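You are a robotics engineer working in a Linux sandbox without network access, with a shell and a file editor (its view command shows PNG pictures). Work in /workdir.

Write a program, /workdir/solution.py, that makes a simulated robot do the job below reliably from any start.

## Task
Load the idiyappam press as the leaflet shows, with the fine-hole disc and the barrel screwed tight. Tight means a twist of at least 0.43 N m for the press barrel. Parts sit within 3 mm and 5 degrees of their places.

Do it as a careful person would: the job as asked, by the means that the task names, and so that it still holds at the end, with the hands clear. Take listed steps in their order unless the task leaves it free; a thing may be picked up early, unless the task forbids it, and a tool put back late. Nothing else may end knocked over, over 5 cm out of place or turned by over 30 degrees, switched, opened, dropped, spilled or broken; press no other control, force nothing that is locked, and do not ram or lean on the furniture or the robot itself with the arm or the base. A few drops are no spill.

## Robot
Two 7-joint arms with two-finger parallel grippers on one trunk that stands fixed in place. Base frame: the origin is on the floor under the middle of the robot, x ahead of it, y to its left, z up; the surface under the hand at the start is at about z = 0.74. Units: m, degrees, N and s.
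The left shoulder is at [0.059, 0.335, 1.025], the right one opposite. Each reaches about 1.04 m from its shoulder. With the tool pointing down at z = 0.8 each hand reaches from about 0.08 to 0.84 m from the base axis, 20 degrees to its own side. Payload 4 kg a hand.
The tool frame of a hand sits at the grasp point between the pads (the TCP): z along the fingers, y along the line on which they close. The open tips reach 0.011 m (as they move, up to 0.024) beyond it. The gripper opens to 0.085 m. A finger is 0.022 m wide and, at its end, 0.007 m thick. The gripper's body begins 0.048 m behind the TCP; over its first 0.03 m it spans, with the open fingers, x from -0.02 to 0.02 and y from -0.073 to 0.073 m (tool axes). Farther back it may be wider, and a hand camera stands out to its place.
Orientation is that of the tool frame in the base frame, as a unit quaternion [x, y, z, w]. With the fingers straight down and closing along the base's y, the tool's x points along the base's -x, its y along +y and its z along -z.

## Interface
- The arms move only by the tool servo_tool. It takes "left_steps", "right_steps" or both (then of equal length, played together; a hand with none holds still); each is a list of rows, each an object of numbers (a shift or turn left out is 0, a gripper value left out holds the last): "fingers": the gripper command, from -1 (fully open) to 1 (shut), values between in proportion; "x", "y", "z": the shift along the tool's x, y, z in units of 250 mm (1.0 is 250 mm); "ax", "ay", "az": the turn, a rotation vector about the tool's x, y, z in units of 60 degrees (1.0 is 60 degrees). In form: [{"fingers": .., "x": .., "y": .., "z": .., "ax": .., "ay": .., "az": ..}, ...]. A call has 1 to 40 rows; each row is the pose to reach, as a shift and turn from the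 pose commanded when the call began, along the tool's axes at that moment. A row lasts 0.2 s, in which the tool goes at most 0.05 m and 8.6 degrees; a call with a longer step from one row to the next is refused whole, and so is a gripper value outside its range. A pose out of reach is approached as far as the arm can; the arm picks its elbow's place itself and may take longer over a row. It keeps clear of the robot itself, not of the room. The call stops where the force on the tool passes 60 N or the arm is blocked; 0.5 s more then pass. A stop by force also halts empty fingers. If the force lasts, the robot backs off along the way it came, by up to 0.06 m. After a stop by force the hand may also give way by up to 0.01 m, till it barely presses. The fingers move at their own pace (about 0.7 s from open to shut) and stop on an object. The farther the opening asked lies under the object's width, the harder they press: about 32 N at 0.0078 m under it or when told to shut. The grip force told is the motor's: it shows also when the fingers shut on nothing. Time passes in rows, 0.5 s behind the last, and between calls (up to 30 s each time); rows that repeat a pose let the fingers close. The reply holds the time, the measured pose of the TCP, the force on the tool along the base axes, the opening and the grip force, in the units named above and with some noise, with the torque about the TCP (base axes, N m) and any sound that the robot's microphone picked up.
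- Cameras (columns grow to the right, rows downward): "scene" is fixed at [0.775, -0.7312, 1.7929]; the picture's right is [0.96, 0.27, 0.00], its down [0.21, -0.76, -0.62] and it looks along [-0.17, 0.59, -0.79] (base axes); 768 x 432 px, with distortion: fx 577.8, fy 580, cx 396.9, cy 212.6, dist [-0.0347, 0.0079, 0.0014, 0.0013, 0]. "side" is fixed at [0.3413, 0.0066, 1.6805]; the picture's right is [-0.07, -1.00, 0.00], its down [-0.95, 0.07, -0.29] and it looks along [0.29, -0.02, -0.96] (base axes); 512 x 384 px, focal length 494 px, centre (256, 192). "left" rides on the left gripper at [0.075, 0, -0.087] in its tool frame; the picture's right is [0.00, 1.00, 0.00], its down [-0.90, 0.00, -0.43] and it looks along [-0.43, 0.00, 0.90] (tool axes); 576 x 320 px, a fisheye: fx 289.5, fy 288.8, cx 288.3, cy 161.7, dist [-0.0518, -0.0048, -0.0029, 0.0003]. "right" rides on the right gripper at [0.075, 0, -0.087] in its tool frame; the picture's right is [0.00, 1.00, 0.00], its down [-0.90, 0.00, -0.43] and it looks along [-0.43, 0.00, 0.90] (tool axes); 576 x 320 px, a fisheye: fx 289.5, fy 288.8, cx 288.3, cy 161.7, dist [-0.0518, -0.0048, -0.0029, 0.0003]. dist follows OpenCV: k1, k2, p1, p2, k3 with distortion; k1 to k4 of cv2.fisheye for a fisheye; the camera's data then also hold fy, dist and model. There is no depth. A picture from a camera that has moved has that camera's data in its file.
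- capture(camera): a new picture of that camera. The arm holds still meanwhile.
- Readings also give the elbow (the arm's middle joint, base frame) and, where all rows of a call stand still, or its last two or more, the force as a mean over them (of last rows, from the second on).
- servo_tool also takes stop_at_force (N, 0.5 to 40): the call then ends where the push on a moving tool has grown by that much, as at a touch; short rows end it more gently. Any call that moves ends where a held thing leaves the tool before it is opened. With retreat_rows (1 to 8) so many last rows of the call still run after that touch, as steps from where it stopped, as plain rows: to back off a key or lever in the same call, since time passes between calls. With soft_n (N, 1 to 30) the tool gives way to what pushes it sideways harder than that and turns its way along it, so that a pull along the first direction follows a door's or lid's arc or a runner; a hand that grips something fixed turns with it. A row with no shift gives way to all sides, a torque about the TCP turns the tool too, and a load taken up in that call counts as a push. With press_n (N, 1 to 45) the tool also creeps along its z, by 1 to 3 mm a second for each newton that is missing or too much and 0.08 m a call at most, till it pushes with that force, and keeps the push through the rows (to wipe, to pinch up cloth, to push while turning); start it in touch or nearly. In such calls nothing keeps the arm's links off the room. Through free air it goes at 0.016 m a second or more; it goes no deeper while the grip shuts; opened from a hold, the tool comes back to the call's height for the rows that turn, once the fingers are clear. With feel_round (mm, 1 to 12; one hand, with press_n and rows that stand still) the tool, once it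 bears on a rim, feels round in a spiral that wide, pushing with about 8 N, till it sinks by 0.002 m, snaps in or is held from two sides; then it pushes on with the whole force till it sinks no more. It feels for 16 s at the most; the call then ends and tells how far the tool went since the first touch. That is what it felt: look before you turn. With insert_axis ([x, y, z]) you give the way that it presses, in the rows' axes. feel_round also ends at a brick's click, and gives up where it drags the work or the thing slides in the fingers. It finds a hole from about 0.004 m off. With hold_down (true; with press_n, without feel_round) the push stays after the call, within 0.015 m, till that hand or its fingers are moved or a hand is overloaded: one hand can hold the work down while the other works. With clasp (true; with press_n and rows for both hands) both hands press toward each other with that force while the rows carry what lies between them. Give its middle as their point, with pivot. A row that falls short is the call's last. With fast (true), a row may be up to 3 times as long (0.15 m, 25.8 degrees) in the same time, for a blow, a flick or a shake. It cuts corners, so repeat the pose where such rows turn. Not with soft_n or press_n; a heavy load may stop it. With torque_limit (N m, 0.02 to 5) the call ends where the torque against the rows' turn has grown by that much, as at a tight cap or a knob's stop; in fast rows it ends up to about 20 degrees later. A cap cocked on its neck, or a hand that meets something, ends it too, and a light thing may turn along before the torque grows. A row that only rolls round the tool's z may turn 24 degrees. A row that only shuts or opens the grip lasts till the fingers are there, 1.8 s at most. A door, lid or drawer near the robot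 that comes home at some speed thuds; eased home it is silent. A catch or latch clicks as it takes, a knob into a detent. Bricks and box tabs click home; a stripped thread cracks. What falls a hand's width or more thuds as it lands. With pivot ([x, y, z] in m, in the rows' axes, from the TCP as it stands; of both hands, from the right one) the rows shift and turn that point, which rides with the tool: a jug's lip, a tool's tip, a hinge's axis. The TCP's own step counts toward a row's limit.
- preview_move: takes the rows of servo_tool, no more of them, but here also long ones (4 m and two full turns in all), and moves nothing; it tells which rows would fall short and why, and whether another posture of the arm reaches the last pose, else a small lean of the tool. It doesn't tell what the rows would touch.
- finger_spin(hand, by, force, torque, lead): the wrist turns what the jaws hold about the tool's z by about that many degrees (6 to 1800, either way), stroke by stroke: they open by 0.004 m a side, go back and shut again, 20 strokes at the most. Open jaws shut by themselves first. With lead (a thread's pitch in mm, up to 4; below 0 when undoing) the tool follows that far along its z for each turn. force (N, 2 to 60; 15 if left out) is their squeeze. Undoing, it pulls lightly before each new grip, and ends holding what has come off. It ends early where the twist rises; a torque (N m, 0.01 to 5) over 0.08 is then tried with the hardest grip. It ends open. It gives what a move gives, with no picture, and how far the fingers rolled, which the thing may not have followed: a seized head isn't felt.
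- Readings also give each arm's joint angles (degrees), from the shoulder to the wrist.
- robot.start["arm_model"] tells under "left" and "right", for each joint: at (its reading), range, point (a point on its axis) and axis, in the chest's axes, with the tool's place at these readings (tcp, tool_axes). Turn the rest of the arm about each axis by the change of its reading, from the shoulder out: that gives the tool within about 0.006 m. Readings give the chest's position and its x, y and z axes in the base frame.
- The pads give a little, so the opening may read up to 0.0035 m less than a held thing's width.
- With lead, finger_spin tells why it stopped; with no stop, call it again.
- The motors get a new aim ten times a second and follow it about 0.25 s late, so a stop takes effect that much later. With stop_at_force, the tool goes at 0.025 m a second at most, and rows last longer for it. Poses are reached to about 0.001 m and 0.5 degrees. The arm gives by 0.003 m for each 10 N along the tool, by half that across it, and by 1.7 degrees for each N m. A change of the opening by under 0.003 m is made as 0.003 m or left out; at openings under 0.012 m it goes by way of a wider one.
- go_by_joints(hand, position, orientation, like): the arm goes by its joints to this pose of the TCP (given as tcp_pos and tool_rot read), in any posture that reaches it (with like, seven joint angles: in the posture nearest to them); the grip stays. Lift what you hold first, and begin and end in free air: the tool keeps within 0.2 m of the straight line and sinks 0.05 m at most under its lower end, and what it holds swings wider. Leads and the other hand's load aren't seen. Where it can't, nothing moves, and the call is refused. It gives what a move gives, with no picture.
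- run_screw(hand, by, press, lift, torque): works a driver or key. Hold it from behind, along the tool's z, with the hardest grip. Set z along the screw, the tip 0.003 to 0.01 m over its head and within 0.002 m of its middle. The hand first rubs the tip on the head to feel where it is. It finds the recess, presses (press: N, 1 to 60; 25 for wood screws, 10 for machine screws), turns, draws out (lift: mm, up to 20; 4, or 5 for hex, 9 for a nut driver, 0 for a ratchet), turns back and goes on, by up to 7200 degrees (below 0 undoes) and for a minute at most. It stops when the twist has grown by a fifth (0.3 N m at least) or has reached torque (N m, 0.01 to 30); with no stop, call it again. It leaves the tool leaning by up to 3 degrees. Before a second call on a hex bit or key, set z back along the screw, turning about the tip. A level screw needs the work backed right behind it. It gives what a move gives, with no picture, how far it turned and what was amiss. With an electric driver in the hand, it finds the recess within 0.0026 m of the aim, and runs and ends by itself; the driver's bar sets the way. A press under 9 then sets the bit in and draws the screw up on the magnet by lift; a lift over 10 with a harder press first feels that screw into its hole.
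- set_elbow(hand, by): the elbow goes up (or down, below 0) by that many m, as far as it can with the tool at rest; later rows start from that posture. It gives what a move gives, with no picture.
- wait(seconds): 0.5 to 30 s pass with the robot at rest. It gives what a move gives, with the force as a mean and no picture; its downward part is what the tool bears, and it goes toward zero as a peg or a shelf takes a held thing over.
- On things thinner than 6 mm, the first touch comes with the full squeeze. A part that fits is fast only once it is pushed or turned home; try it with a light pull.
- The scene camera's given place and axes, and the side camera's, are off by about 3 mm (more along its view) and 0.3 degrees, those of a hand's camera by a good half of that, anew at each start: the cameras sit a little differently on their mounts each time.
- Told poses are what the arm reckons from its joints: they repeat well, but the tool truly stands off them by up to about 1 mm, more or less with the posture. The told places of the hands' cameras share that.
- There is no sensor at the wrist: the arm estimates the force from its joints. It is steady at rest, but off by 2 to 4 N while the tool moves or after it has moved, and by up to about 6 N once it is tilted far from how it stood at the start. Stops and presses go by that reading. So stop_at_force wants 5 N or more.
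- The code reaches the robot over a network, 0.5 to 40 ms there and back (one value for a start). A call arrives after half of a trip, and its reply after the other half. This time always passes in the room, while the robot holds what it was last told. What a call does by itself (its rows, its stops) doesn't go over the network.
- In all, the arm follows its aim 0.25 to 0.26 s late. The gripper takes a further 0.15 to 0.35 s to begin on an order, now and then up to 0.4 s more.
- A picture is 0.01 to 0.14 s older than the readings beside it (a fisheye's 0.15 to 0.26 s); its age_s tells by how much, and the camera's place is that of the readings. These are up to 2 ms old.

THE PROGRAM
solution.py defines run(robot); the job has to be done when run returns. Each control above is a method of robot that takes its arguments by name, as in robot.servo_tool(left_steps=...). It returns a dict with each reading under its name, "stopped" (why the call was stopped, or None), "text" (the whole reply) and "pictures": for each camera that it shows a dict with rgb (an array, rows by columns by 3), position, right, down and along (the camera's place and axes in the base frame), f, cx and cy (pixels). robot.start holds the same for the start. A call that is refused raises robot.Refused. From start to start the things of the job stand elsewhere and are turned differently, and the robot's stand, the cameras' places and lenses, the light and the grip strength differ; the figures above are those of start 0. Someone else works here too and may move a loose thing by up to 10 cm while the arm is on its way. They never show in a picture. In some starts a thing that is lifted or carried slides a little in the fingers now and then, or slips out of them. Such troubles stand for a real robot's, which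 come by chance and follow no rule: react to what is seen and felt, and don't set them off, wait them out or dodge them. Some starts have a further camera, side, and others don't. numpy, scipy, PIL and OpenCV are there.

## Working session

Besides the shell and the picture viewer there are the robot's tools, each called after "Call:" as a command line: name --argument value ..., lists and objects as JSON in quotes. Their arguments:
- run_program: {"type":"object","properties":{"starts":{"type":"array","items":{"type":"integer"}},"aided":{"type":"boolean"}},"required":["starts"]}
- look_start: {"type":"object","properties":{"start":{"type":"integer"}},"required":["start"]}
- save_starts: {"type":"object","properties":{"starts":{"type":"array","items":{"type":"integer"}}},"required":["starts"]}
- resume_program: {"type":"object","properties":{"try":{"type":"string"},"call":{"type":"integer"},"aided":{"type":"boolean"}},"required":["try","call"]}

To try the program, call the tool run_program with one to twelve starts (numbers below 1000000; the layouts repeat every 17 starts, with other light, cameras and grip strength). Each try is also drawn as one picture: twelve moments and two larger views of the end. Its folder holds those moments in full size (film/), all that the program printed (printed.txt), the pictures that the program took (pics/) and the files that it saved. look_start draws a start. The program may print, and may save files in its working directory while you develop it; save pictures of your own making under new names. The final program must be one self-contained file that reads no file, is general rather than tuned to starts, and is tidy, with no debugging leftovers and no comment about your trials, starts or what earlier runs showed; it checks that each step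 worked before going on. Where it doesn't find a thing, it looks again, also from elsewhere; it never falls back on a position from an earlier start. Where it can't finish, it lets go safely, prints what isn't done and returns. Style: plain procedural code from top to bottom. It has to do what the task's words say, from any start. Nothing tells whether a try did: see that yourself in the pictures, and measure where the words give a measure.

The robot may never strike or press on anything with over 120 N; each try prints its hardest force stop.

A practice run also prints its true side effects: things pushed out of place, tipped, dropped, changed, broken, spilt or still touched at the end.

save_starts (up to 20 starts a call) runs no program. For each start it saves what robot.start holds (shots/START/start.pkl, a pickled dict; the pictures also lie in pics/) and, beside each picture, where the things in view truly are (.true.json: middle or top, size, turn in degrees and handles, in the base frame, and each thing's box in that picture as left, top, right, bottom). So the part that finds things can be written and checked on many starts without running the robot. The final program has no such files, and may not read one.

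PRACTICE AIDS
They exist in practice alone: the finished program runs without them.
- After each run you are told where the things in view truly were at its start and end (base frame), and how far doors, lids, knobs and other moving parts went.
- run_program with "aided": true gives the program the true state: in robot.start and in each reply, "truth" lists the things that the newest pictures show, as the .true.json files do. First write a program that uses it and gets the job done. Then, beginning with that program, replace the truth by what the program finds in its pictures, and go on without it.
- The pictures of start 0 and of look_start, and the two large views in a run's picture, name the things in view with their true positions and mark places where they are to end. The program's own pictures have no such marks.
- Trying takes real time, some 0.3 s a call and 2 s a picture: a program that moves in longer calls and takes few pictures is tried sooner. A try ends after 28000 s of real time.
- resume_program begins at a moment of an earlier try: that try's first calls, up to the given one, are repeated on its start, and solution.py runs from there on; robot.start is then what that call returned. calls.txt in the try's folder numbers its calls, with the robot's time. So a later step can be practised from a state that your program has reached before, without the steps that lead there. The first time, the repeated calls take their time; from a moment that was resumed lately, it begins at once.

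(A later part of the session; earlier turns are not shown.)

Call:
run_program --starts '[1,2,3,4,5,6,8,9,12,13,14,16]' --aided true

```text
start 1: the program ran to its end; ended at 489 s after 346 calls; force stops 0; side effects: none; picture: runs/035_start1/film.png
truly, at the start (base frame, m): press ring middle [0.598, -0.039, 0.751], turned -112.0 degrees; fine-hole disc middle [0.551, 0.213, 0.757], turned -95.0 degrees; dough roll middle [0.561, -0.189, 0.77], turned -102.0 degrees; press plunger middle [0.65, -0.248, 0.795], turned -102.0 degrees; press barrel middle [0.656, 0.203, 0.791], turned -95.0 degrees; slot disc middle [0.545, 0.143, 0.757], turned -95.0 degrees; star disc middle [0.557, 0.282, 0.757], turned -95.0 degrees; blue tray middle [0.606, 0.208, 0.748], turned -95.0 degrees; green tray middle [0.606, -0.239, 0.745], turned -102.0 degrees; leaflet middle [0.856, -0.051, 0.873], turned -91.0 degrees
truly, at the end (base frame, m): press ring middle [0.466, -0.009, 0.751], turned -77.0 degrees; fine-hole disc middle [0.466, -0.008, 0.745], turned -31.0 degrees; dough roll middle [0.467, -0.009, 0.772], turned -101.0 degrees; press plunger middle [0.466, -0.009, 0.848], turned -64.0 degrees; press barrel middle [0.466, -0.009, 0.794], turned -66.0 degrees; star disc middle [0.558, 0.282, 0.757], turned -95.0 degrees; slot disc middle [0.545, 0.143, 0.757], turned -95.0 degrees; green tray middle [0.606, -0.239, 0.745], turned -102.0 degrees; blue tray middle [0.606, 0.208, 0.748], turned -95.0 degrees
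TWIST 0.76
HELD 61 dough False [ 0.5617 -0.1883  0.7601] err [ 0.7 -0.3 -4.9] foot err [ 2.8 -1.3] yaw err -0.0 tilt 5.2/0 m 0.93 off [-0.9 -0.2 44.5]
END 489 s, 346 calls, 89 pictures

start 2: the program ran to its end; ended at 486 s after 349 calls; force stops 0; side effects: none; picture: runs/035_start2/film.png
truly, at the start (base frame, m): press ring middle [0.597, 0.052, 0.751], turned -105.0 degrees; fine-hole disc middle [0.566, 0.242, 0.757], turned -91.0 degrees; dough roll middle [0.559, -0.142, 0.77], turned -92.0 degrees; press plunger middle [0.657, -0.186, 0.795], turned -92.0 degrees; press barrel middle [0.671, 0.24, 0.791], turned -91.0 degrees; star disc middle [0.567, 0.312, 0.757], turned -91.0 degrees; blue tray middle [0.621, 0.241, 0.748], turned -91.0 degrees; slot disc middle [0.564, 0.172, 0.757], turned -91.0 degrees; green tray middle [0.612, -0.184, 0.745], turned -92.0 degrees
truly, at the end (base frame, m): press ring middle [0.453, -0.003, 0.751], turned -88.0 degrees; fine-hole disc middle [0.454, -0.002, 0.745], turned -41.0 degrees; dough roll middle [0.453, -0.002, 0.772], turned -93.0 degrees; press plunger middle [0.453, -0.002, 0.849], turned -81.0 degrees; press barrel middle [0.453, -0.003, 0.794], turned -81.0 degrees; star disc middle [0.567, 0.312, 0.757], turned -91.0 degrees; slot disc middle [0.565, 0.172, 0.757], turned -91.0 degrees; blue tray middle [0.621, 0.241, 0.748], turned -91.0 degrees; green tray middle [0.612, -0.184, 0.745], turned -92.0 degrees
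  33.8 call 21 hunt left ring from find<pick<set_ring
   361.5 R tighten<tighten<screw_barrel [ 0.4457 -0.0512  0.763 ] [-100.    11.3   64. ] err [ -4.9 -26.7  25.2] [0.1 0.2 0.2] gap 0.0852 0.1 F [0.6, -0.1, 0.6] Mz 0.19 E [ 0.41 -0.12  1.13] [  32   75   50  127 -108  114  176]   ['right hand out of reach, approached as far as the arm can: row 3 (row 3: the arm would meet the other arm; short by 0.009 m and 0.0 degrees)']
   362.2 R tighten<tighten<screw_barrel [ 0.4457 -0.0512  0.763 ] [-100.    11.3   64. ] err [ -5.  -26.6  25.2] [0.3 0.1 0.2] gap 0.0852 0.0 F [0.6, -0.1, 0.6] Mz 0.18 E [ 0.41 -0.12  1.13] [  32   75   50  127 -108  114  176]   ['right hand out of reach, approached as far as the arm can: row 1 (row 1: the arm would meet the other arm; short by 0.009 m and 0.0 degrees)']
   400.1 L travel<park<tighten<tighten [ 0.4542 -0.0019  0.92  ] [30.  0.  0.] err [ 0.5 -0.1 -0.1] [70.4  0.2  0.1] gap 0.0665 0.1 F [2.0, -1.7, 0.8] Mz 0.0 E [0.24 0.18 1.37] [41 34  1 83  0 63 40]   ['left hand out of reach, approached as far as the arm can: row 1 (row 1: the arm would meet the other arm; short by 0.0 m and 5.0 degrees)']
   400.9 L travel<park<tighten<tighten [0.42 0.32 0.98] [30.  0.  0.] err [  34.7 -322.2  -60.1] [70.6  0.2  0.1] gap 0.0665 0.1 F [2.1, -2.0, 0.7] Mz -0.01 E [0.24 0.18 1.37] [41 34  1 83  0 63 40]   ['left hand out of reach, approached as far as the arm can: row 1 (row 1: the arm would meet the other arm; short by 0.037 m and 0.0 degrees)']
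TWIST 0.71
END 486 s, 349 calls, 86 pictures

start 3: the program ran to its end; ended at 500 s after 356 calls; force stops 0; side effects: none; picture: runs/035_start3/film.png
truly, at the start (base frame, m): press ring middle [0.652, -0.071, 0.751], turned -88.0 degrees; fine-hole disc middle [0.593, 0.16, 0.757], turned -88.0 degrees; dough roll middle [0.603, -0.259, 0.77], turned -95.0 degrees; press plunger middle [0.699, -0.308, 0.795], turned -95.0 degrees; press barrel middle [0.698, 0.163, 0.791], turned -88.0 degrees; star disc middle [0.59, 0.23, 0.757], turned -88.0 degrees; slot disc middle [0.595, 0.09, 0.757], turned -88.0 degrees; green tray middle [0.654, -0.304, 0.745], turned -95.0 degrees; blue tray middle [0.648, 0.162, 0.748], turned -88.0 degrees
truly, at the end (base frame, m): press ring middle [0.468, -0.016, 0.751], turned -66.0 degrees; fine-hole disc middle [0.468, -0.016, 0.745], turned -39.0 degrees; dough roll middle [0.467, -0.017, 0.772], turned -93.0 degrees; press plunger middle [0.467, -0.016, 0.849], turned -79.0 degrees; press barrel middle [0.468, -0.016, 0.794], turned -81.0 degrees; star disc middle [0.59, 0.23, 0.757], turned -88.0 degrees; green tray middle [0.654, -0.304, 0.745], turned -95.0 degrees; blue tray middle [0.648, 0.162, 0.748], turned -88.0 degrees; slot disc middle [0.595, 0.09, 0.757], turned -88.0 degrees
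TWIST 0.64
END 500 s, 356 calls, 90 pictures

start 4: the program ran to its end; ended at 494 s after 355 calls; force stops 0; side effects: none; picture: runs/035_start4/film.png
truly, at the start (base frame, m): press ring middle [0.645, 0.004, 0.751], turned -89.0 degrees; fine-hole disc middle [0.602, 0.178, 0.757], turned -80.0 degrees; dough roll middle [0.603, -0.19, 0.77], turned -88.0 degrees; press plunger middle [0.704, -0.226, 0.795], turned -88.0 degrees; press barrel middle [0.705, 0.196, 0.791], turned -80.0 degrees; star disc middle [0.59, 0.247, 0.757], turned -80.0 degrees; slot disc middle [0.614, 0.109, 0.757], turned -80.0 degrees; blue tray middle [0.656, 0.187, 0.748], turned -80.0 degrees; green tray middle [0.659, -0.228, 0.745], turned -88.0 degrees
truly, at the end (base frame, m): press ring middle [0.452, -0.009, 0.751], turned 129.0 degrees; fine-hole disc middle [0.452, -0.009, 0.745], turned 154.0 degrees; dough roll middle [0.452, -0.009, 0.772], turned -94.0 degrees; press plunger middle [0.452, -0.01, 0.849], turned -66.0 degrees; press barrel middle [0.452, -0.009, 0.794], turned 113.0 degrees; star disc middle [0.59, 0.247, 0.757], turned -80.0 degrees; green tray middle [0.659, -0.228, 0.745], turned -88.0 degrees; blue tray middle [0.656, 0.187, 0.748], turned -80.0 degrees; slot disc middle [0.614, 0.109, 0.757], turned -80.0 degrees
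  32.0 call 21 hunt left ring from find<pick<set_ring
TWIST 0.81
END 494 s, 355 calls, 91 pictures

start 5: the program ran to its end; ended at 681 s after 439 calls; force stops 0; side effects: none; picture: runs/035_start5/film.png
truly, at the start (base frame, m): press ring middle [0.645, 0.0, 0.751], turned -82.0 degrees; fine-hole disc middle [0.596, 0.191, 0.757], turned -76.0 degrees; dough roll middle [0.612, -0.196, 0.77], turned -88.0 degrees; press plunger middle [0.714, -0.232, 0.795], turned -88.0 degrees; press barrel middle [0.698, 0.216, 0.791], turned -76.0 degrees; green tray middle [0.669, -0.234, 0.745], turned -88.0 degrees; star disc middle [0.579, 0.259, 0.757], turned -76.0 degrees; slot disc middle [0.613, 0.123, 0.757], turned -76.0 degrees; blue tray middle [0.649, 0.204, 0.748], turned -76.0 degrees
truly, at the end (base frame, m): press ring middle [0.473, -0.02, 0.751], turned -43.0 degrees; fine-hole disc middle [0.473, -0.021, 0.745], turned -28.0 degrees; dough roll middle [0.612, -0.196, 0.77], turned -88.0 degrees; press plunger middle [0.714, -0.232, 0.795], turned -88.0 degrees; press barrel middle [0.473, -0.02, 0.794], turned -67.0 degrees; star disc middle [0.579, 0.259, 0.757], turned -76.0 degrees; blue tray middle [0.649, 0.204, 0.748], turned -76.0 degrees; slot disc middle [0.613, 0.123, 0.757], turned -76.0 degrees; green tray middle [0.669, -0.234, 0.745], turned -88.0 degrees
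HELD 38 barrel False [0.6718 0.2117 0.7912] err [ 0.8  0.7 -0.8] foot err [1.  0.6] yaw err -0.1 tilt 0.3/0 m 0.94 off [ 0.2 -0.5 53. ]
 139.5 call 118 put_down left barrel from set_barrel
TWIST 0.56
TWIST 0.55
TWIST 0.57
Not done: the barrel is not tight
END 681 s, 439 calls, 71 pictures

start 6: the program ran to its end; ended at 537 s after 388 calls; force stops 0; side effects: none; picture: runs/035_start6/film.png
truly, at the start (base frame, m): press ring middle [0.711, -0.038, 0.751], turned -109.0 degrees; fine-hole disc middle [0.65, 0.216, 0.757], turned -105.0 degrees; dough roll middle [0.667, -0.18, 0.77], turned -93.0 degrees; press plunger middle [0.765, -0.226, 0.795], turned -93.0 degrees; press barrel middle [0.751, 0.189, 0.791], turned -105.0 degrees; slot disc middle [0.631, 0.148, 0.757], turned -105.0 degrees; star disc middle [0.668, 0.284, 0.757], turned -105.0 degrees; blue tray middle [0.703, 0.202, 0.748], turned -105.0 degrees; green tray middle [0.72, -0.224, 0.745], turned -93.0 degrees
truly, at the end (base frame, m): press ring middle [0.467, -0.006, 0.751], turned -88.0 degrees; fine-hole disc middle [0.467, -0.005, 0.745], turned -112.0 degrees; dough roll middle [0.468, -0.006, 0.772], turned -93.0 degrees; press plunger middle [0.467, -0.005, 0.849], turned -78.0 degrees; press barrel middle [0.467, -0.006, 0.794], turned -79.0 degrees; star disc middle [0.668, 0.284, 0.757], turned -105.0 degrees; slot disc middle [0.631, 0.148, 0.757], turned -105.0 degrees; blue tray middle [0.703, 0.202, 0.748], turned -105.0 degrees; green tray middle [0.72, -0.224, 0.745], turned -93.0 degrees
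  31.8 call 23 hunt right ring from find<pick<set_ring
TWIST 0.7
END 537 s, 388 calls, 98 pictures

start 8: the program ran to its end; ended at 654 s after 451 calls; force stops 0; side effects: none; picture: runs/035_start8/film.png
truly, at the start (base frame, m): press ring middle [0.66, -0.072, 0.751], turned -95.0 degrees; fine-hole disc middle [0.59, 0.14, 0.757], turned -97.0 degrees; dough roll middle [0.603, -0.249, 0.77], turned -91.0 degrees; press plunger middle [0.702, -0.29, 0.795], turned -91.0 degrees; press barrel middle [0.694, 0.128, 0.791], turned -97.0 degrees; slot disc middle [0.581, 0.071, 0.757], turned -97.0 degrees; star disc middle [0.598, 0.21, 0.757], turned -97.0 degrees; green tray middle [0.657, -0.29, 0.745], turned -91.0 degrees; blue tray middle [0.644, 0.134, 0.748], turned -97.0 degrees
truly, at the end (base frame, m): press ring middle [0.46, -0.018, 0.751], turned -66.0 degrees; fine-hole disc middle [0.461, -0.018, 0.745], turned -114.0 degrees; dough roll middle [0.458, -0.017, 0.772], turned -94.0 degrees; press plunger middle [0.46, -0.018, 0.849], turned -73.0 degrees; press barrel middle [0.46, -0.018, 0.794], turned -77.0 degrees; star disc middle [0.598, 0.21, 0.757], turned -97.0 degrees; green tray middle [0.657, -0.29, 0.745], turned -91.0 degrees; slot disc middle [0.581, 0.071, 0.757], turned -97.0 degrees; blue tray middle [0.644, 0.134, 0.748], turned -97.0 degrees
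 1.37] [ 32  34 -13  84   8  63  22]   ['left hand out of reach, approached as far as the arm can: row 2 (row 2: the arm would meet the other arm; short by 0.0 m and 5.0 degrees)']
   318.3 L travel<park<tighten<tighten [0.42 0.32 0.98] [30.  0.  0.] err [  31.7 -317.7  -60.8] [81.5 -0.2  0.1] gap 0.066 0.1 F [-0.2, 0.2, 0.7] Mz 0.11 E [0.26 0.21 1.37] [ 32  34 -12  84   8  63  22]   ['left hand out of reach, approached as far as the arm can: row 1 (row 1: the arm would meet the other arm; short by 0.036 m and 0.0 degrees)']
TWIST 0.0
   413.0 R tighten<tighten<screw_barrel [ 0.4533 -0.0108  0.762 ] [-100.    11.3   64. ] err [ -7.7 -45.    0.8] [ 0.2 -0.1 -0.1] gap 0.0853 0.0 F [2.2, -1.2, -1.6] Mz 0.42 E [ 0.41 -0.12  1.12] [  33   76   44  124 -113  109  175] {'stop_at_force': 10}  ['right hand out of reach, approached as far as the arm can: row 1 (row 1: the arm would meet the other arm; short by 0.023 m and 0.0 degrees)']
   413.7 R tighten<tighten<screw_barrel [ 0.4533 -0.0108  0.762 ] [-100.    11.3   64. ] err [ -7.7 -45.    0.7] [ 0.2 -0.1 -0.1] gap 0.0853 0.0 F [2.2, -1.3, -1.5] Mz 0.43 E [ 0.41 -0.12  1.12] [  33   76   44  124 -113  109  175] {'stop_at_force': 10}  ['right hand out of reach, approached as far as the arm can: row 1 (row 1: the arm would meet the other arm; short by 0.023 m and 0.0 degrees)']
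   414.4 R tighten<tighten<screw_barrel [ 0.4533 -0.0108  0.762 ] [-100.    11.3   64. ] err [ -7.7 -44.9   0.8] [ 0.2 -0.1 -0.1] gap 0.0853 0.1 F [2.3, -1.3, -1.6] Mz 0.43 E [ 0.41 -0.12  1.12] [  33   76   44  124 -113  109  175] {'stop_at_force': 10}  ['right hand out of reach, approached as far as the arm can: row 1 (row 1: the arm would meet the other arm; short by 0.023 m and 0.0 degrees)']
   425.5 L travel<park<tighten<tighten [ 0.4542 -0.006   0.92  ] [30.  0.  0.] err [ 0.6 -0.1  0.2] [83.5 -0.2 -0. ] gap 0.0655 0.1 F [0.1, 0.9, -0.9] Mz 0.06 E [0.28 0.22 1.36] [ 27  37 -22  82  14  64  15]   ['left hand out of reach, approached as far as the arm can: row 2 (row 2: the arm would meet the other arm; short by 0.0 m and 7.0 degrees)']
   426.2 L travel<park<tighten<tighten [0.42 0.32 0.98] [30.  0.  0.] err [  34.5 -326.6  -59.6] [83.7 -0.3 -0.2] gap 0.0655 0.0 F [0.2, 1.1, -1.2] Mz -0.02 E [0.28 0.22 1.36] [ 27  37 -22  82  14  64  15]   ['left hand out of reach, approached as far as the arm can: row 1 (row 1: the arm would meet the other arm; short by 0.037 m and 0.0 degrees)']
TWIST 0.0
TWIST 0.73
END 654 s, 451 calls, 96 pictures

start 9: the program ran to its end; ended at 686 s after 427 calls; force stops 0; side effects: none; picture: runs/035_start9/film.png
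truly, at the start (base frame, m): press ring middle [0.652, 0.045, 0.751], turned -77.0 degrees; fine-hole disc middle [0.608, 0.253, 0.757], turned -86.0 degrees; dough roll middle [0.612, -0.15, 0.77], turned -102.0 degrees; press plunger middle [0.702, -0.209, 0.795], turned -102.0 degrees; press barrel middle [0.712, 0.261, 0.791], turned -86.0 degrees; slot disc middle [0.613, 0.183, 0.757], turned -86.0 degrees; green tray middle [0.658, -0.2, 0.745], turned -102.0 degrees; star disc middle [0.602, 0.323, 0.757], turned -86.0 degrees; blue tray middle [0.662, 0.257, 0.748], turned -86.0 degrees
truly, at the end (base frame, m): press ring middle [0.456, -0.024, 0.751], turned -44.0 degrees; fine-hole disc middle [0.456, -0.024, 0.745], turned -30.0 degrees; dough roll middle [0.612, -0.15, 0.77], turned -102.0 degrees; press plunger middle [0.702, -0.209, 0.795], turned -102.0 degrees; press barrel middle [0.456, -0.024, 0.794], turned -68.0 degrees; star disc middle [0.602, 0.323, 0.757], turned -86.0 degrees; slot disc middle [0.613, 0.183, 0.757], turned -86.0 degrees; blue tray middle [0.662, 0.257, 0.748], turned -86.0 degrees; green tray middle [0.658, -0.2, 0.745], turned -102.0 degrees
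TWIST 0.56
TWIST 0.57
TWIST 0.4
Not done: the barrel is not tight
END 686 s, 427 calls, 70 pictures

start 12: the program ran to its end; ended at 160 s after 141 calls; force stops 0; side effects: none; picture: runs/035_start12/film.png
truly, at the start (base frame, m): press ring middle [0.665, -0.065, 0.751], turned -92.0 degrees; fine-hole disc middle [0.602, 0.174, 0.757], turned -103.0 degrees; dough roll middle [0.582, -0.245, 0.77], turned -74.0 degrees; press plunger middle [0.689, -0.255, 0.795], turned -74.0 degrees; press barrel middle [0.705, 0.151, 0.791], turned -103.0 degrees; slot disc middle [0.587, 0.106, 0.757], turned -103.0 degrees; star disc middle [0.618, 0.243, 0.757], turned -103.0 degrees; blue tray middle [0.656, 0.162, 0.748], turned -103.0 degrees; green tray middle [0.646, -0.268, 0.745], turned -74.0 degrees
truly, at the end (base frame, m): press ring middle [0.451, 0.0, 0.751], turned -88.0 degrees; fine-hole disc middle [0.531, 0.189, 0.749], turned -80.0 degrees; dough roll middle [0.582, -0.245, 0.77], turned -74.0 degrees; press plunger middle [0.689, -0.255, 0.795], turned -74.0 degrees; press barrel middle [0.698, 0.152, 0.791], turned -103.0 degrees; star disc middle [0.611, 0.243, 0.757], turned -103.0 degrees; slot disc middle [0.58, 0.107, 0.757], turned -103.0 degrees; blue tray middle [0.649, 0.163, 0.748], turned -103.0 degrees; green tray middle [0.646, -0.268, 0.745], turned -74.0 degrees
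    98.0 L shift_held<carry<bring_over<load_disc [0.5342 0.1895 0.787 ] [60.  0.  0.] err [ 0.2 -0.2  0.8] [ 0.1  0.2 -0.3] gap 0.0428 0.1 F [1.2, 1.1, -0.2] Mz -0.1 E [0.33 0.25 1.33] [ 18  43   2  96  -2  41 105]  STOP stopped in row 4 (left hand): the held thing left the tool; the commanded pose is now the measured one 
LOST 28 disc gap 0.0428 {'centre': [0.539, 0.187, 0.749], 'tilt': 19}
  98.0 call 84 put_down left disc from load_disc
Not done: the disc cannot be picked up
END 160 s, 141 calls, 39 pictures

start 13: the program ran to its end; ended at 595 s after 438 calls; force stops 0; side effects: none; picture: runs/035_start13/film.png
truly, at the start (base frame, m): press ring middle [0.633, -0.03, 0.751], turned -75.0 degrees; fine-hole disc middle [0.604, 0.21, 0.757], turned -94.0 degrees; dough roll middle [0.607, -0.187, 0.77], turned -99.0 degrees; press plunger middle [0.699, -0.242, 0.795], turned -99.0 degrees; press barrel middle [0.709, 0.202, 0.791], turned -94.0 degrees; green tray middle [0.655, -0.235, 0.745], turned -99.0 degrees; star disc middle [0.61, 0.28, 0.757], turned -94.0 degrees; slot disc middle [0.599, 0.14, 0.757], turned -94.0 degrees; blue tray middle [0.659, 0.206, 0.748], turned -94.0 degrees
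truly, at the end (base frame, m): press ring middle [0.444, -0.012, 0.751], turned 151.0 degrees; fine-hole disc middle [0.444, -0.011, 0.745], turned 151.0 degrees; dough roll middle [0.443, -0.014, 0.772], turned -99.0 degrees; press plunger middle [0.444, -0.012, 0.849], turned -62.0 degrees; press barrel middle [0.444, -0.012, 0.794], turned 114.0 degrees; star disc middle [0.61, 0.28, 0.757], turned -94.0 degrees; slot disc middle [0.599, 0.14, 0.757], turned -94.0 degrees; green tray middle [0.655, -0.235, 0.745], turned -99.0 degrees; blue tray middle [0.659, 0.206, 0.748], turned -94.0 degrees
  32.2 call 22 hunt right ring from find<pick<set_ring
    46.9 R shift_held<carry<set_ring [ 0.7248 -0.0555  0.7878] [-30.    0.9   0.4] err [1.3 0.3 1. ] [0.2 0.4 0.1] gap 0.0 19.4 F [-0.7, 0.2, -0.4] Mz 0.03 E [ 0.43 -0.18  1.15] [ 23  73   3  26  -2  80 128]  STOP stopped in row 4 (right hand): the held thing left the tool; the commanded pose is now the measured one 
LOST 12 ring gap 0.0 {'centre': [0.725, -0.056, 0.751], 'tilt': 0}
  46.9 call 38 put_down right ring from set_ring
TWIST 0.09
TWIST 0.61
END 595 s, 438 calls, 102 pictures

start 14: the program ran to its end; ended at 476 s after 351 calls; force stops 0; side effects: none; picture: runs/035_start14/film.png
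truly, at the start (base frame, m): press ring middle [0.694, 0.087, 0.751], turned -105.0 degrees; fine-hole disc middle [0.645, 0.326, 0.757], turned -97.0 degrees; dough roll middle [0.65, -0.096, 0.77], turned -81.0 degrees; press plunger middle [0.756, -0.12, 0.795], turned -81.0 degrees; press barrel middle [0.749, 0.312, 0.791], turned -97.0 degrees; slot disc middle [0.636, 0.256, 0.757], turned -97.0 degrees; star disc middle [0.654, 0.395, 0.757], turned -97.0 degrees; green tray middle [0.711, -0.127, 0.745], turned -81.0 degrees; blue tray middle [0.7, 0.319, 0.748], turned -97.0 degrees
truly, at the end (base frame, m): press ring middle [0.454, -0.009, 0.751], turned -67.0 degrees; fine-hole disc middle [0.455, -0.009, 0.745], turned -39.0 degrees; dough roll middle [0.641, -0.072, 0.763], turned -82.0 degrees; press plunger middle [0.756, -0.12, 0.795], turned -81.0 degrees; press barrel middle [0.454, -0.009, 0.794], turned -71.0 degrees; green tray middle [0.711, -0.127, 0.745], turned -81.0 degrees; slot disc middle [0.636, 0.256, 0.757], turned -97.0 degrees; star disc middle [0.654, 0.395, 0.757], turned -97.0 degrees; blue tray middle [0.7, 0.319, 0.748], turned -97.0 degrees; leaflet middle [0.965, 0.093, 0.873], turned -87.0 degrees
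TWIST 0.72
HELD 71 dough False [ 0.5959 -0.0748  0.7815] err [-5.1  2.2  5.5] foot err [-5.3  2.1] yaw err 0.0 tilt 0.6/14 m 0.88 off [ 2.4  1.5 42.4]
 436.9 call 304 put_down right dough from load_dough
 445.1 call 311 hunt right dough from find<pick<load_dough
Not done: the dough cannot be picked up
END 476 s, 351 calls, 87 pictures

start 16: the program ran to its end; ended at 614 s after 416 calls; force stops 0; side effects: none; picture: runs/035_start16/film.png
truly, at the start (base frame, m): press ring middle [0.568, 0.011, 0.751], turned -83.0 degrees; fine-hole disc middle [0.552, 0.23, 0.757], turned -87.0 degrees; dough roll middle [0.564, -0.14, 0.77], turned -93.0 degrees; press plunger middle [0.661, -0.186, 0.795], turned -93.0 degrees; press barrel middle [0.657, 0.236, 0.791], turned -87.0 degrees; slot disc middle [0.556, 0.16, 0.757], turned -87.0 degrees; star disc middle [0.549, 0.3, 0.757], turned -87.0 degrees; blue tray middle [0.607, 0.233, 0.748], turned -87.0 degrees; green tray middle [0.617, -0.183, 0.745], turned -93.0 degrees; leaflet middle [0.854, 0.028, 0.873], turned -92.0 degrees
truly, at the end (base frame, m): press ring middle [0.449, -0.004, 0.751], turned 133.0 degrees; fine-hole disc middle [0.45, -0.004, 0.745], turned 78.0 degrees; dough roll middle [0.564, -0.14, 0.77], turned -93.0 degrees; press plunger middle [0.661, -0.186, 0.795], turned -93.0 degrees; press barrel middle [0.449, -0.004, 0.794], turned 112.0 degrees; green tray middle [0.617, -0.183, 0.745], turned -93.0 degrees; star disc middle [0.549, 0.3, 0.757], turned -87.0 degrees; slot disc middle [0.556, 0.16, 0.757], turned -87.0 degrees; blue tray middle [0.607, 0.233, 0.748], turned -87.0 degrees; leaflet middle [0.854, 0.028, 0.873], turned -92.0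 degrees
TWIST 0.62
Not done: the dough cannot be picked up
END 614 s, 416 calls, 67 pictures
```

```bash
cd /workdir; for s in 5 9 13 4; do echo == $s; grep -E "tighten<tighten" runs/035_start$s/full.txt | grep -v "travel\|regrip\|let_go\|SEEN\|PIC" | head -26 | sed -E 's/ ?tighten<tighten<screw_barrel//; s/E \[.*//' | cut -c1-190; done
```

```text
== 5
   360.9 L [ 0.4593 -0.0041  0.8223] [265.   0.   0.] err [0.2 0.4 0.2] [0.2 0.  0. ] gap 0.0492 35.0 F [0.2, 0.5, 1.2] Mz -0.03 
   368.3 R [ 0.4439 -0.0923  0.8   ] [-100.    11.3   64. ] err [ 1.4 -0.4  0.7] [ 0.5 -0.   0. ] gap 0.0851 0.0 F [0.4, -1.8, 2.1] Mz 0.02 
   369.2 R [ 0.4439 -0.0923  0.8   ] [-100.    11.3   64. ] err [ 0.  -0.1 -0.6] [-0.5  0.3  0.1] gap 0.0851 0.1 F [1.1, -1.4, 3.2] Mz 0.06 
   371.2 R [ 0.4508 -0.0529  0.763 ] [-100.    11.3   64. ] err [-0.2  0.2 -0.7] [-0.5  0.3  0.1] gap 0.0851 0.1 F [2.1, -2.0, 3.1] Mz 0.34 
   373.7 R [ 0.4586 -0.0086  0.762 ] [-100.    11.3   64. ] err [-0.1  0.7 -0.2] [-0.5  0.3 -0. ] gap 0.0851 0.0 F [-1.8, -2.6, 0.8] Mz -0.15 
   375.4 R fingers< [ 0.4586 -0.0086  0.762 ] [-100.    11.3   64. ] err [0.1 0.4 0. ] [-0.5  0.4  0. ] gap 0.0575 34.6 F [-1.3, -2.3, 1.3] Mz -0.08 
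   378.0 L [ 0.4593 -0.0041  0.8223] [263.   0.   0.] err [-0.3  0.5  0.4] [0.7 0.  0. ] gap 0.0492 34.1 F [0.3, 0.0, 0.9] Mz 0.26 
   379.1 L [ 0.4593 -0.0041  0.8223] [261.   0.   0.] err [-0.2  0.6  0.4] [0.8 0.  0. ] gap 0.0492 34.4 F [1.2, 0.2, 0.7] Mz 0.42 
   380.2 L [ 0.4593 -0.0041  0.8223] [259.   0.   0.] err [-0.   0.2  0.4] [ 1.3 -0.1  0.1] gap 0.0492 34.3 F [0.2, 1.7, 1.6] Mz 0.4 
   381.3 L [ 0.4593 -0.0041  0.8223] [257.   0.   0.] err [-0.   0.2  0.4] [ 1.4 -0.1  0.1] gap 0.0492 34.3 F [2.1, 0.5, 2.3] Mz 0.51 
   382.4 L [ 0.4593 -0.0041  0.8223] [255.   0.   0.] err [0.1 0.5 0.4] [ 1.5 -0.1  0.1] gap 0.0492 35.2 F [1.6, 1.5, 1.7] Mz 0.63 
   383.6 L [ 0.4593 -0.0041  0.8223] [253.   0.   0.] err [0.1 0.6 0.3] [ 1.5 -0.2  0. ] gap 0.0497 34.7 F [0.9, -0.2, 0.9] Mz 0.6 
   384.7 L [ 0.4593 -0.0041  0.8223] [251.   0.   0.] err [0.1 0.9 0.3] [ 1.3 -0.1  0.1] gap 0.0499 34.1 F [1.6, 2.6, 1.4] Mz 0.52 
   385.8 L [ 0.4593 -0.0041  0.8223] [249.   0.   0.] err [-0.2 -0.1  0.3] [0.8 0.  0.2] gap 0.0499 34.2 F [-0.6, 1.6, 1.0] Mz 0.35 
   386.9 L [ 0.4593 -0.0041  0.8223] [247.   0.   0.] err [-0.1  0.2  0.3] [ 0.8 -0.   0.3] gap 0.0499 35.1 F [-0.5, 1.3, 0.6] Mz 0.31 
   388.0 L [ 0.4593 -0.0041  0.8223] [245.   0.   0.] err [-0.   0.3  0.3] [ 0.9 -0.   0.3] gap 0.0499 34.7 F [-0.9, 1.4, 0.8] Mz 0.23 
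   389.1 L [ 0.4593 -0.0041  0.8223] [243.   0.   0.] err [-0.2  0.   0.3] [0.8 0.  0.2] gap 0.0497 34.9 F [-2.6, 0.9, 0.6] Mz 0.21 
   390.2 L [ 0.4593 -0.0041  0.8223] [241.   0.   0.] err [0.1 0.6 0.3] [0.8 0.  0.2] gap 0.0497 35.0 F [-2.6, 3.1, 0.8] Mz 0.04 
   391.3 L [ 0.4593 -0.0041  0.8223] [239.   0.   0.] err [-0.1  0.   0.4] [ 0.3 -0.   0.3] gap 0.0492 34.9 F [-1.4, 2.1, -0.1] Mz 0.0 
   392.4 L [ 0.4593 -0.0041  0.8223] [237.   0.   0.] err [0.1 0.4 0.4] [ 0.6 -0.   0.3] gap 0.0492 34.2 F [-0.5, 3.2, 0.2] Mz 0.12 
   393.6 L [ 0.4593 -0.0041  0.8223] [235.   0.   0.] err [-0.   0.2  0.5] [0.9 0.3 0.2] gap 0.0492 34.5 F [-0.9, 1.6, 0.8] Mz 0.39 
   394.5 L [ 0.4593 -0.0041  0.8223] [236.4   0.    0. ] err [-0.1  0.3  0.5] [0.4 0.3 0.2] gap 0.0492 34.0 F [-0.5, 2.4, 0.3] Mz -0.19 
   398.4 L [ 0.4595 -0.004   0.92  ] [236.5   0.    0. ] err [-1.   0.4  0.7] [ 0.   0.1 -0.2] gap 0.0655 0.2 F [0.8, 2.6, -1.6] Mz -0.19 
   399.9 R fingers< [ 0.4586 -0.0086  0.762 ] [-100.    11.3   64. ] err [0.1 0.4 0.2] [-0.5  0.4  0. ] gap 0.0851 0.1 F [0.0, -1.7, 2.3] Mz 0.03 
   401.6 R [ 0.4508 -0.0529  0.763 ] [-100.    11.3   64. ] err [0.3 0.3 0.2] [-0.5  0.5 -0. ] gap 0.0851 0.0 F [2.2, -0.6, 3.3] Mz 0.12 
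   402.9 R [ 0.4439 -0.0923  0.8   ] [-100.    11.3   64. ] err [ 0.4  0.6 -0.6] [-0.5  0.5 -0. ] gap 0.0851 0.1 F [0.4, -0.8, 2.2] Mz -0.11 
== 9
   352.4 L [ 0.4516 -0.0052  0.8223] [265.   0.   0.] err [ 0.1  1.  -0.3] [ 0.1  0.2 -0. ] gap 0.0493 26.1 F [-0.1, -0.8, 1.6] Mz 0.04 
   359.2 R [ 0.4361 -0.0928  0.8   ] [-100.    11.3   64. ] err [0.7 0.5 0.5] [-0.2  0.3 -0. ] gap 0.0853 0.0 F [3.7, -2.8, -0.5] Mz 0.42 
   361.2 R [ 0.443  -0.0534  0.763 ] [-100.    11.3   64. ] err [0.3 0.6 0.5] [-0.2  0.3 -0. ] gap 0.0853 0.0 F [1.3, -1.9, 0.1] Mz 0.1 
   363.8 R [ 0.4508 -0.0091  0.762 ] [-100.    11.3   64. ] err [0.4 0.2 0.8] [-0.4  0.5 -0.1] gap 0.0853 0.1 F [2.7, -2.2, 0.4] Mz 0.21 
   365.5 R fingers< [ 0.4508 -0.0091  0.762 ] [-100.    11.3   64. ] err [-0.1  0.2  0.9] [-0.2  0.2 -0. ] gap 0.058 26.7 F [0.6, -3.6, 0.7] Mz 0.28 
   368.2 L [ 0.4516 -0.0052  0.8223] [263.   0.   0.] err [ 0.4  1.1 -0.3] [ 0.5 -0.  -0.2] gap 0.0493 26.6 F [1.2, -0.1, 0.8] Mz 0.28 
   369.4 L [ 0.4516 -0.0052  0.8223] [261.   0.   0.] err [ 0.5  0.6 -0.3] [ 0.6 -0.  -0.2] gap 0.0493 26.0 F [2.4, -0.7, 1.5] Mz 0.3 
   370.5 L [ 0.4516 -0.0052  0.8223] [259.   0.   0.] err [ 0.7  0.2 -0.4] [ 0.9  0.1 -0.2] gap 0.0493 26.6 F [1.8, 0.3, 1.9] Mz 0.37 
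   371.7 L [ 0.4516 -0.0052  0.8223] [257.   0.   0.] err [ 0.8  0.1 -0.4] [ 1.2  0.1 -0.2] gap 0.0493 26.9 F [2.2, -1.2, 1.4] Mz 0.46 
   372.8 L [ 0.4516 -0.0052  0.8223] [255.   0.   0.] err [ 0.8  0.5 -0.5] [ 1.1  0.1 -0.3] gap 0.0496 27.2 F [2.7, -1.3, 0.9] Mz 0.6 
   374.0 L [ 0.4516 -0.0052  0.8223] [253.   0.   0.] err [ 1.   0.5 -0.5] [1.1 0.1 0.1] gap 0.0496 26.8 F [2.0, -1.2, 1.8] Mz 0.59 
   375.1 L [ 0.4516 -0.0052  0.8223] [251.   0.   0.] err [ 1.   0.4 -0.6] [ 0.6 -0.1 -0.1] gap 0.0499 26.1 F [2.2, -0.8, -0.2] Mz 0.31 
   376.3 L [ 0.4516 -0.0052  0.8223] [249.   0.   0.] err [ 1.   0.3 -0.6] [ 0.8 -0.1 -0.1] gap 0.0499 26.7 F [2.0, 0.1, -0.1] Mz 0.33 
   377.4 L [ 0.4516 -0.0052  0.8223] [247.   0.   0.] err [ 0.8  0.3 -0.5] [ 0.8  0.2 -0.1] gap 0.0499 27.1 F [1.7, -2.5, 1.0] Mz 0.33 
   378.6 L [ 0.4516 -0.0052  0.8223] [245.   0.   0.] err [ 0.5 -0.5 -0.4] [ 0.5  0.2 -0.4] gap 0.0499 26.6 F [1.9, -0.6, 1.6] Mz 0.18 
   379.7 L [ 0.4516 -0.0052  0.8223] [243.   0.   0.] err [ 0.8  0.  -0.3] [ 0.6  0.  -0.3] gap 0.0496 26.8 F [1.9, -0.6, 2.2] Mz 0.22 
   380.9 L [ 0.4516 -0.0052  0.8223] [241.   0.   0.] err [ 0.5  0.  -0.2] [ 0.2  0.2 -0.4] gap 0.0496 26.6 F [4.2, -0.7, 1.8] Mz 0.14 
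   382.0 L [ 0.4516 -0.0052  0.8223] [239.   0.   0.] err [ 0.5 -0.4 -0.3] [-0.   0.  -0.3] gap 0.0493 27.2 F [3.4, -0.2, 0.9] Mz -0.22 
   383.2 L [ 0.4516 -0.0052  0.8223] [237.   0.   0.] err [ 0.2 -0.9 -0.1] [ 0.2  0.3 -0.3] gap 0.0493 26.6 F [1.8, -2.1, 0.4] Mz 0.01 
   384.3 L [ 0.4516 -0.0052  0.8223] [235.   0.   0.] err [ 0.3 -0.8 -0.1] [ 0.9  0.2 -0.3] gap 0.0493 26.4 F [0.9, -4.0, 0.9] Mz 0.25 
   385.3 L [ 0.4516 -0.0052  0.8223] [236.4   0.    0. ] err [ 0.2 -0.9 -0.4] [ 0.1  0.4 -0.2] gap 0.0493 26.4 F [0.7, -2.8, 1.5] Mz 0.0 
   389.4 L [ 0.4517 -0.0053  0.92  ] [236.5   0.    0. ] err [-0.5  0.6 -0.3] [-0.4 -0.1 -0.1] gap 0.0661 0.0 F [-2.3, -2.3, 0.6] Mz -0.17 
   391.1 R fingers< [ 0.4508 -0.0091  0.762 ] [-100.    11.3   64. ] err [ 0.5 -0.1  0.8] [-0.3  0.3  0.1] gap 0.0853 0.0 F [3.3, -3.1, -0.4] Mz 0.27 
   392.9 R [ 0.443  -0.0534  0.763 ] [-100.    11.3   64. ] err [0.1 0.3 0.7] [-0.1  0.1  0.1] gap 0.0853 0.0 F [2.8, -1.7, 1.7] Mz 0.26 
   394.2 R [ 0.4361 -0.0928  0.8   ] [-100.    11.3   64. ] err [0.5 0.3 0.5] [-0.2  0.2 -0. ] gap 0.0853 0.1 F [2.3, -1.1, 0.9] Mz 0.06 
   405.8 R [ 0.44 -0.2   0.93] [-100.    0.    0.] err [-0.5  0.2  1.1] [-0.2  0.2 -0. ] gap 0.0853 0.1 F [0.7, -2.0, -0.7] Mz -0.09 
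== 13
   326.0 L [ 0.4476 -0.0009  0.8239] [265.   0.   0.] err [ 0.1  0.6 -0.2] [0.1 0.  0. ] gap 0.0491 24.2 F [0.7, 1.8, 2.6] Mz 0.1 
   333.6 R [ 0.4321 -0.0889  0.8   ] [-100.    11.3   64. ] err [-0.6 -0.4 -0.4] [ 0.2  0.1 -0.2] gap 0.085 0.1 F [-1.9, -0.5, -0.5] Mz -0.04 
   335.5 R [ 0.439  -0.0495  0.763 ] [-100.    11.3   64. ] err [-0.1 -1.  -1. ] [ 0.2  0.1 -0.2] gap 0.085 0.1 F [-0.3, -2.4, -0.5] Mz 0.04 
   338.0 R [ 0.4468 -0.0052  0.762 ] [-100.    11.3   64. ] err [ 0.3 -0.5 -0.6] [ 0.1  0.2 -0.3] gap 0.085 0.0 F [-0.4, -3.2, 1.0] Mz 0.15 
   339.7 R fingers< [ 0.4468 -0.0052  0.762 ] [-100.    11.3   64. ] err [ 0.5 -0.7 -0.9] [ 0.2  0.3 -0.2] gap 0.0589 23.7 F [0.3, -3.0, 1.0] Mz 0.29 
   342.3 L [ 0.4476 -0.0009  0.8239] [263.   0.   0.] err [ 0.1  0.6 -0.2] [0.4 0.  0. ] gap 0.0491 23.5 F [-1.3, 1.0, 2.4] Mz 0.07 
   343.4 L [ 0.4476 -0.0009  0.8239] [261.   0.   0.] err [ 0.1  0.6 -0.2] [0.1 0.  0. ] gap 0.0491 23.8 F [0.0, 1.9, 1.3] Mz 0.0 
   344.6 L [ 0.4476 -0.0009  0.8239] [259.   0.   0.] err [ 0.2  0.6 -0.2] [-0.  0.  0.] gap 0.0491 23.9 F [-1.2, 1.0, 1.6] Mz 0.07 
   345.7 L [ 0.4476 -0.0009  0.8239] [257.   0.   0.] err [ 0.2  0.6 -0.2] [0.3 0.  0. ] gap 0.0491 23.1 F [1.1, 1.9, 0.9] Mz -0.04 
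   346.8 L [ 0.4476 -0.0009  0.8239] [255.   0.   0.] err [ 0.2  0.6 -0.2] [0.2 0.  0. ] gap 0.0491 23.8 F [0.4, 0.6, 2.4] Mz -0.06 
   347.9 L [ 0.4476 -0.0009  0.8239] [253.   0.   0.] err [ 0.3  0.6 -0.2] [0.4 0.  0. ] gap 0.0491 23.7 F [-0.4, 2.8, 2.1] Mz -0.04 
   349.0 L [ 0.4476 -0.0009  0.8239] [251.   0.   0.] err [ 0.3  0.6 -0.2] [0.2 0.  0. ] gap 0.0491 23.8 F [-1.4, 2.5, 1.9] Mz -0.18 
   350.1 L [ 0.4476 -0.0009  0.8239] [249.   0.   0.] err [ 0.4  0.6 -0.2] [0.2 0.  0. ] gap 0.0491 24.1 F [-2.1, 2.1, 1.5] Mz -0.1 
   351.3 L [ 0.4476 -0.0009  0.8239] [247.   0.   0.] err [ 0.4  0.6 -0.3] [0.2 0.  0. ] gap 0.0491 23.2 F [-0.9, 0.8, 1.4] Mz -0.13 
   352.4 L [ 0.4476 -0.0009  0.8239] [245.   0.   0.] err [ 0.4  0.5 -0.3] [0.3 0.  0. ] gap 0.0491 23.6 F [0.0, -0.2, 2.6] Mz 0.01 
   353.5 L [ 0.4476 -0.0009  0.8239] [243.   0.   0.] err [ 0.5  0.5 -0.3] [0.1 0.  0. ] gap 0.0491 23.5 F [-0.6, 2.0, 2.5] Mz -0.13 
   354.6 L [ 0.4476 -0.0009  0.8239] [241.   0.   0.] err [ 0.5  0.5 -0.3] [0.4 0.  0. ] gap 0.0491 23.1 F [-1.4, 1.7, 2.7] Mz 0.04 
   355.7 L [ 0.4476 -0.0009  0.8239] [239.   0.   0.] err [ 0.6  0.5 -0.3] [0.1 0.  0. ] gap 0.0491 23.0 F [-0.9, 2.8, 1.1] Mz -0.03 
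   356.9 L [ 0.4476 -0.0009  0.8239] [237.   0.   0.] err [ 0.6  0.5 -0.3] [0.1 0.  0. ] gap 0.0491 23.6 F [-1.4, 1.5, -0.2] Mz -0.02 
   358.0 L [ 0.4476 -0.0009  0.8239] [235.   0.   0.] err [ 0.4  0.6 -0.3] [ 0.1  0.1 -0.1] gap 0.0491 23.2 F [1.1, 0.3, 0.0] Mz 0.1 
   358.9 L [ 0.4476 -0.0009  0.8239] [235.2   0.    0. ] err [ 0.4  0.6 -0.3] [0.3 0.  0. ] gap 0.0491 23.8 F [0.1, 0.9, 0.8] Mz 0.08 
   362.8 L [ 0.448  -0.0003  0.92  ] [235.5   0.    0. ] err [-0.5  0.3  0.3] [-0.  0.  0.] gap 0.0659 0.2 F [1.1, 2.5, 2.0] Mz -0.07 
   364.3 R fingers< [ 0.4468 -0.0052  0.762 ] [-100.    11.3   64. ] err [ 0.3 -0.5 -0.9] [ 0.2  0.3 -0.2] gap 0.085 0.0 F [0.1, -2.8, 1.4] Mz 0.21 
   366.1 R [ 0.439  -0.0495  0.763 ] [-100.    11.3   64. ] err [-0.2 -0.7 -1. ] [ 0.2  0.3 -0.2] gap 0.085 0.1 F [0.3, -0.3, 0.1] Mz 0.0 
   367.4 R [ 0.4321 -0.0889  0.8   ] [-100.    11.3   64. ] err [-0.2 -0.4 -0.4] [ 0.1  0.3 -0.2] gap 0.085 0.1 F [-0.9, -2.8, -2.2] Mz 0.05 
   378.6 R [ 0.44 -0.2   0.93] [-100.    0.    0.] err [-0.7  0.2  0. ] [ 0.2  0.5 -0.2] gap 0.085 0.1 F [-0.8, -0.9, 0.5] Mz 0.0 
== 4
   367.3 L [ 0.4507 -0.0105  0.8222] [265.   0.   0.] err [ 0.6 -0.   0.1] [-0.1  0.   0.2] gap 0.0492 43.0 F [1.9, 1.6, -1.9] Mz -0.19 
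   374.1 R [ 0.4357 -0.0991  0.8   ] [-100.    11.3   64. ] err [-1.   0.1  1.2] [-0.2 -0.1 -0.4] gap 0.0852 0.2 F [-1.2, -0.7, -2.6] Mz -0.07 
   376.0 R [ 0.4426 -0.0597  0.763 ] [-100.    11.3   64. ] err [-2.   0.2  0.7] [ 0.1 -0.4 -0. ] gap 0.0852 0.1 F [0.7, 0.6, -2.6] Mz 0.27 
   376.9 R [ 0.4426 -0.0597  0.763 ] [-100.    11.3   64. ] err [0.3 0.  0.6] [ 0.1 -0.3  0. ] gap 0.0852 0.1 F [-0.2, 0.5, -3.1] Mz 0.1 
   379.6 R [ 0.4504 -0.0154  0.762 ] [-100.    11.3   64. ] err [-0.1 -0.3  0. ] [ 0.1 -0.3  0. ] gap 0.0852 0.2 F [-0.9, 0.4, -2.3] Mz 0.04 
   381.3 R fingers< [ 0.4504 -0.0154  0.762 ] [-100.    11.3   64. ] err [-0.4 -0.6  0.1] [ 0.1 -0.5  0. ] gap 0.0588 42.3 F [-0.7, 0.8, -1.8] Mz 0.01 
   383.9 L [ 0.4507 -0.0105  0.8222] [263.   0.   0.] err [ 0.6 -0.1  0.1] [0.4 0.  0. ] gap 0.0492 42.1 F [1.3, 2.3, -0.6] Mz 0.2 
   385.1 L [ 0.4507 -0.0105  0.8222] [261.   0.   0.] err [ 1.  -0.2  0.1] [0.7 0.  0. ] gap 0.0492 41.7 F [2.0, 1.8, -0.8] Mz 0.18 
   386.2 L [ 0.4507 -0.0105  0.8222] [259.   0.   0.] err [ 1.  -0.   0.1] [ 1.   0.1 -0.1] gap 0.0492 41.9 F [2.5, 0.4, -2.2] Mz 0.49 
   387.3 L [ 0.4507 -0.0105  0.8222] [257.   0.   0.] err [ 1.1 -0.1  0.1] [1.1 0.2 0.1] gap 0.0492 41.9 F [3.7, -0.8, -3.0] Mz 0.61 
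   388.4 L [ 0.4507 -0.0105  0.8222] [255.   0.   0.] err [ 1.1 -0.   0.1] [1.5 0.2 0.1] gap 0.0492 41.9 F [3.4, -0.5, -2.2] Mz 0.67 
   389.3 L [ 0.4507 -0.0105  0.8222] [257.   0.   0.] err [0.9 0.1 0.1] [0.4 0.2 0.3] gap 0.0492 42.1 F [2.3, 3.0, -0.8] Mz 0.17 
   393.2 L [ 0.4513 -0.011   0.92  ] [256.9   0.    0. ] err [ 0.   1.1 -0.1] [ 0.1  0.1 -0.3] gap 0.0656 0.1 F [-0.3, 1.1, -2.5] Mz -0.26 
   394.7 R fingers< [ 0.4504 -0.0154  0.762 ] [-100.    11.3   64. ] err [-0.4 -0.5 -0.2] [ 0.1 -0.4 -0. ] gap 0.0852 0.1 F [-0.8, -0.2, -1.6] Mz 0.12 
   396.5 R [ 0.4426 -0.0597  0.763 ] [-100.    11.3   64. ] err [ 0.3 -0.5  0. ] [-0.4  0.2 -0.1] gap 0.0852 0.0 F [-1.6, -0.9, -1.7] Mz -0.09 
   397.8 R [ 0.4357 -0.0991  0.8   ] [-100.    11.3   64. ] err [-0.2 -0.3  0. ] [-0.4  0.  -0.1] gap 0.0852 0.1 F [-1.1, -0.3, -1.8] Mz -0.17 
   411.1 R [ 0.44 -0.2   0.93] [-100.    0.    0.] err [-0.1 -0.2  0.3] [-0.1  0.   0.2] gap 0.0852 0.1 F [-0.5, 0.5, -0.7] Mz 0.1 
```

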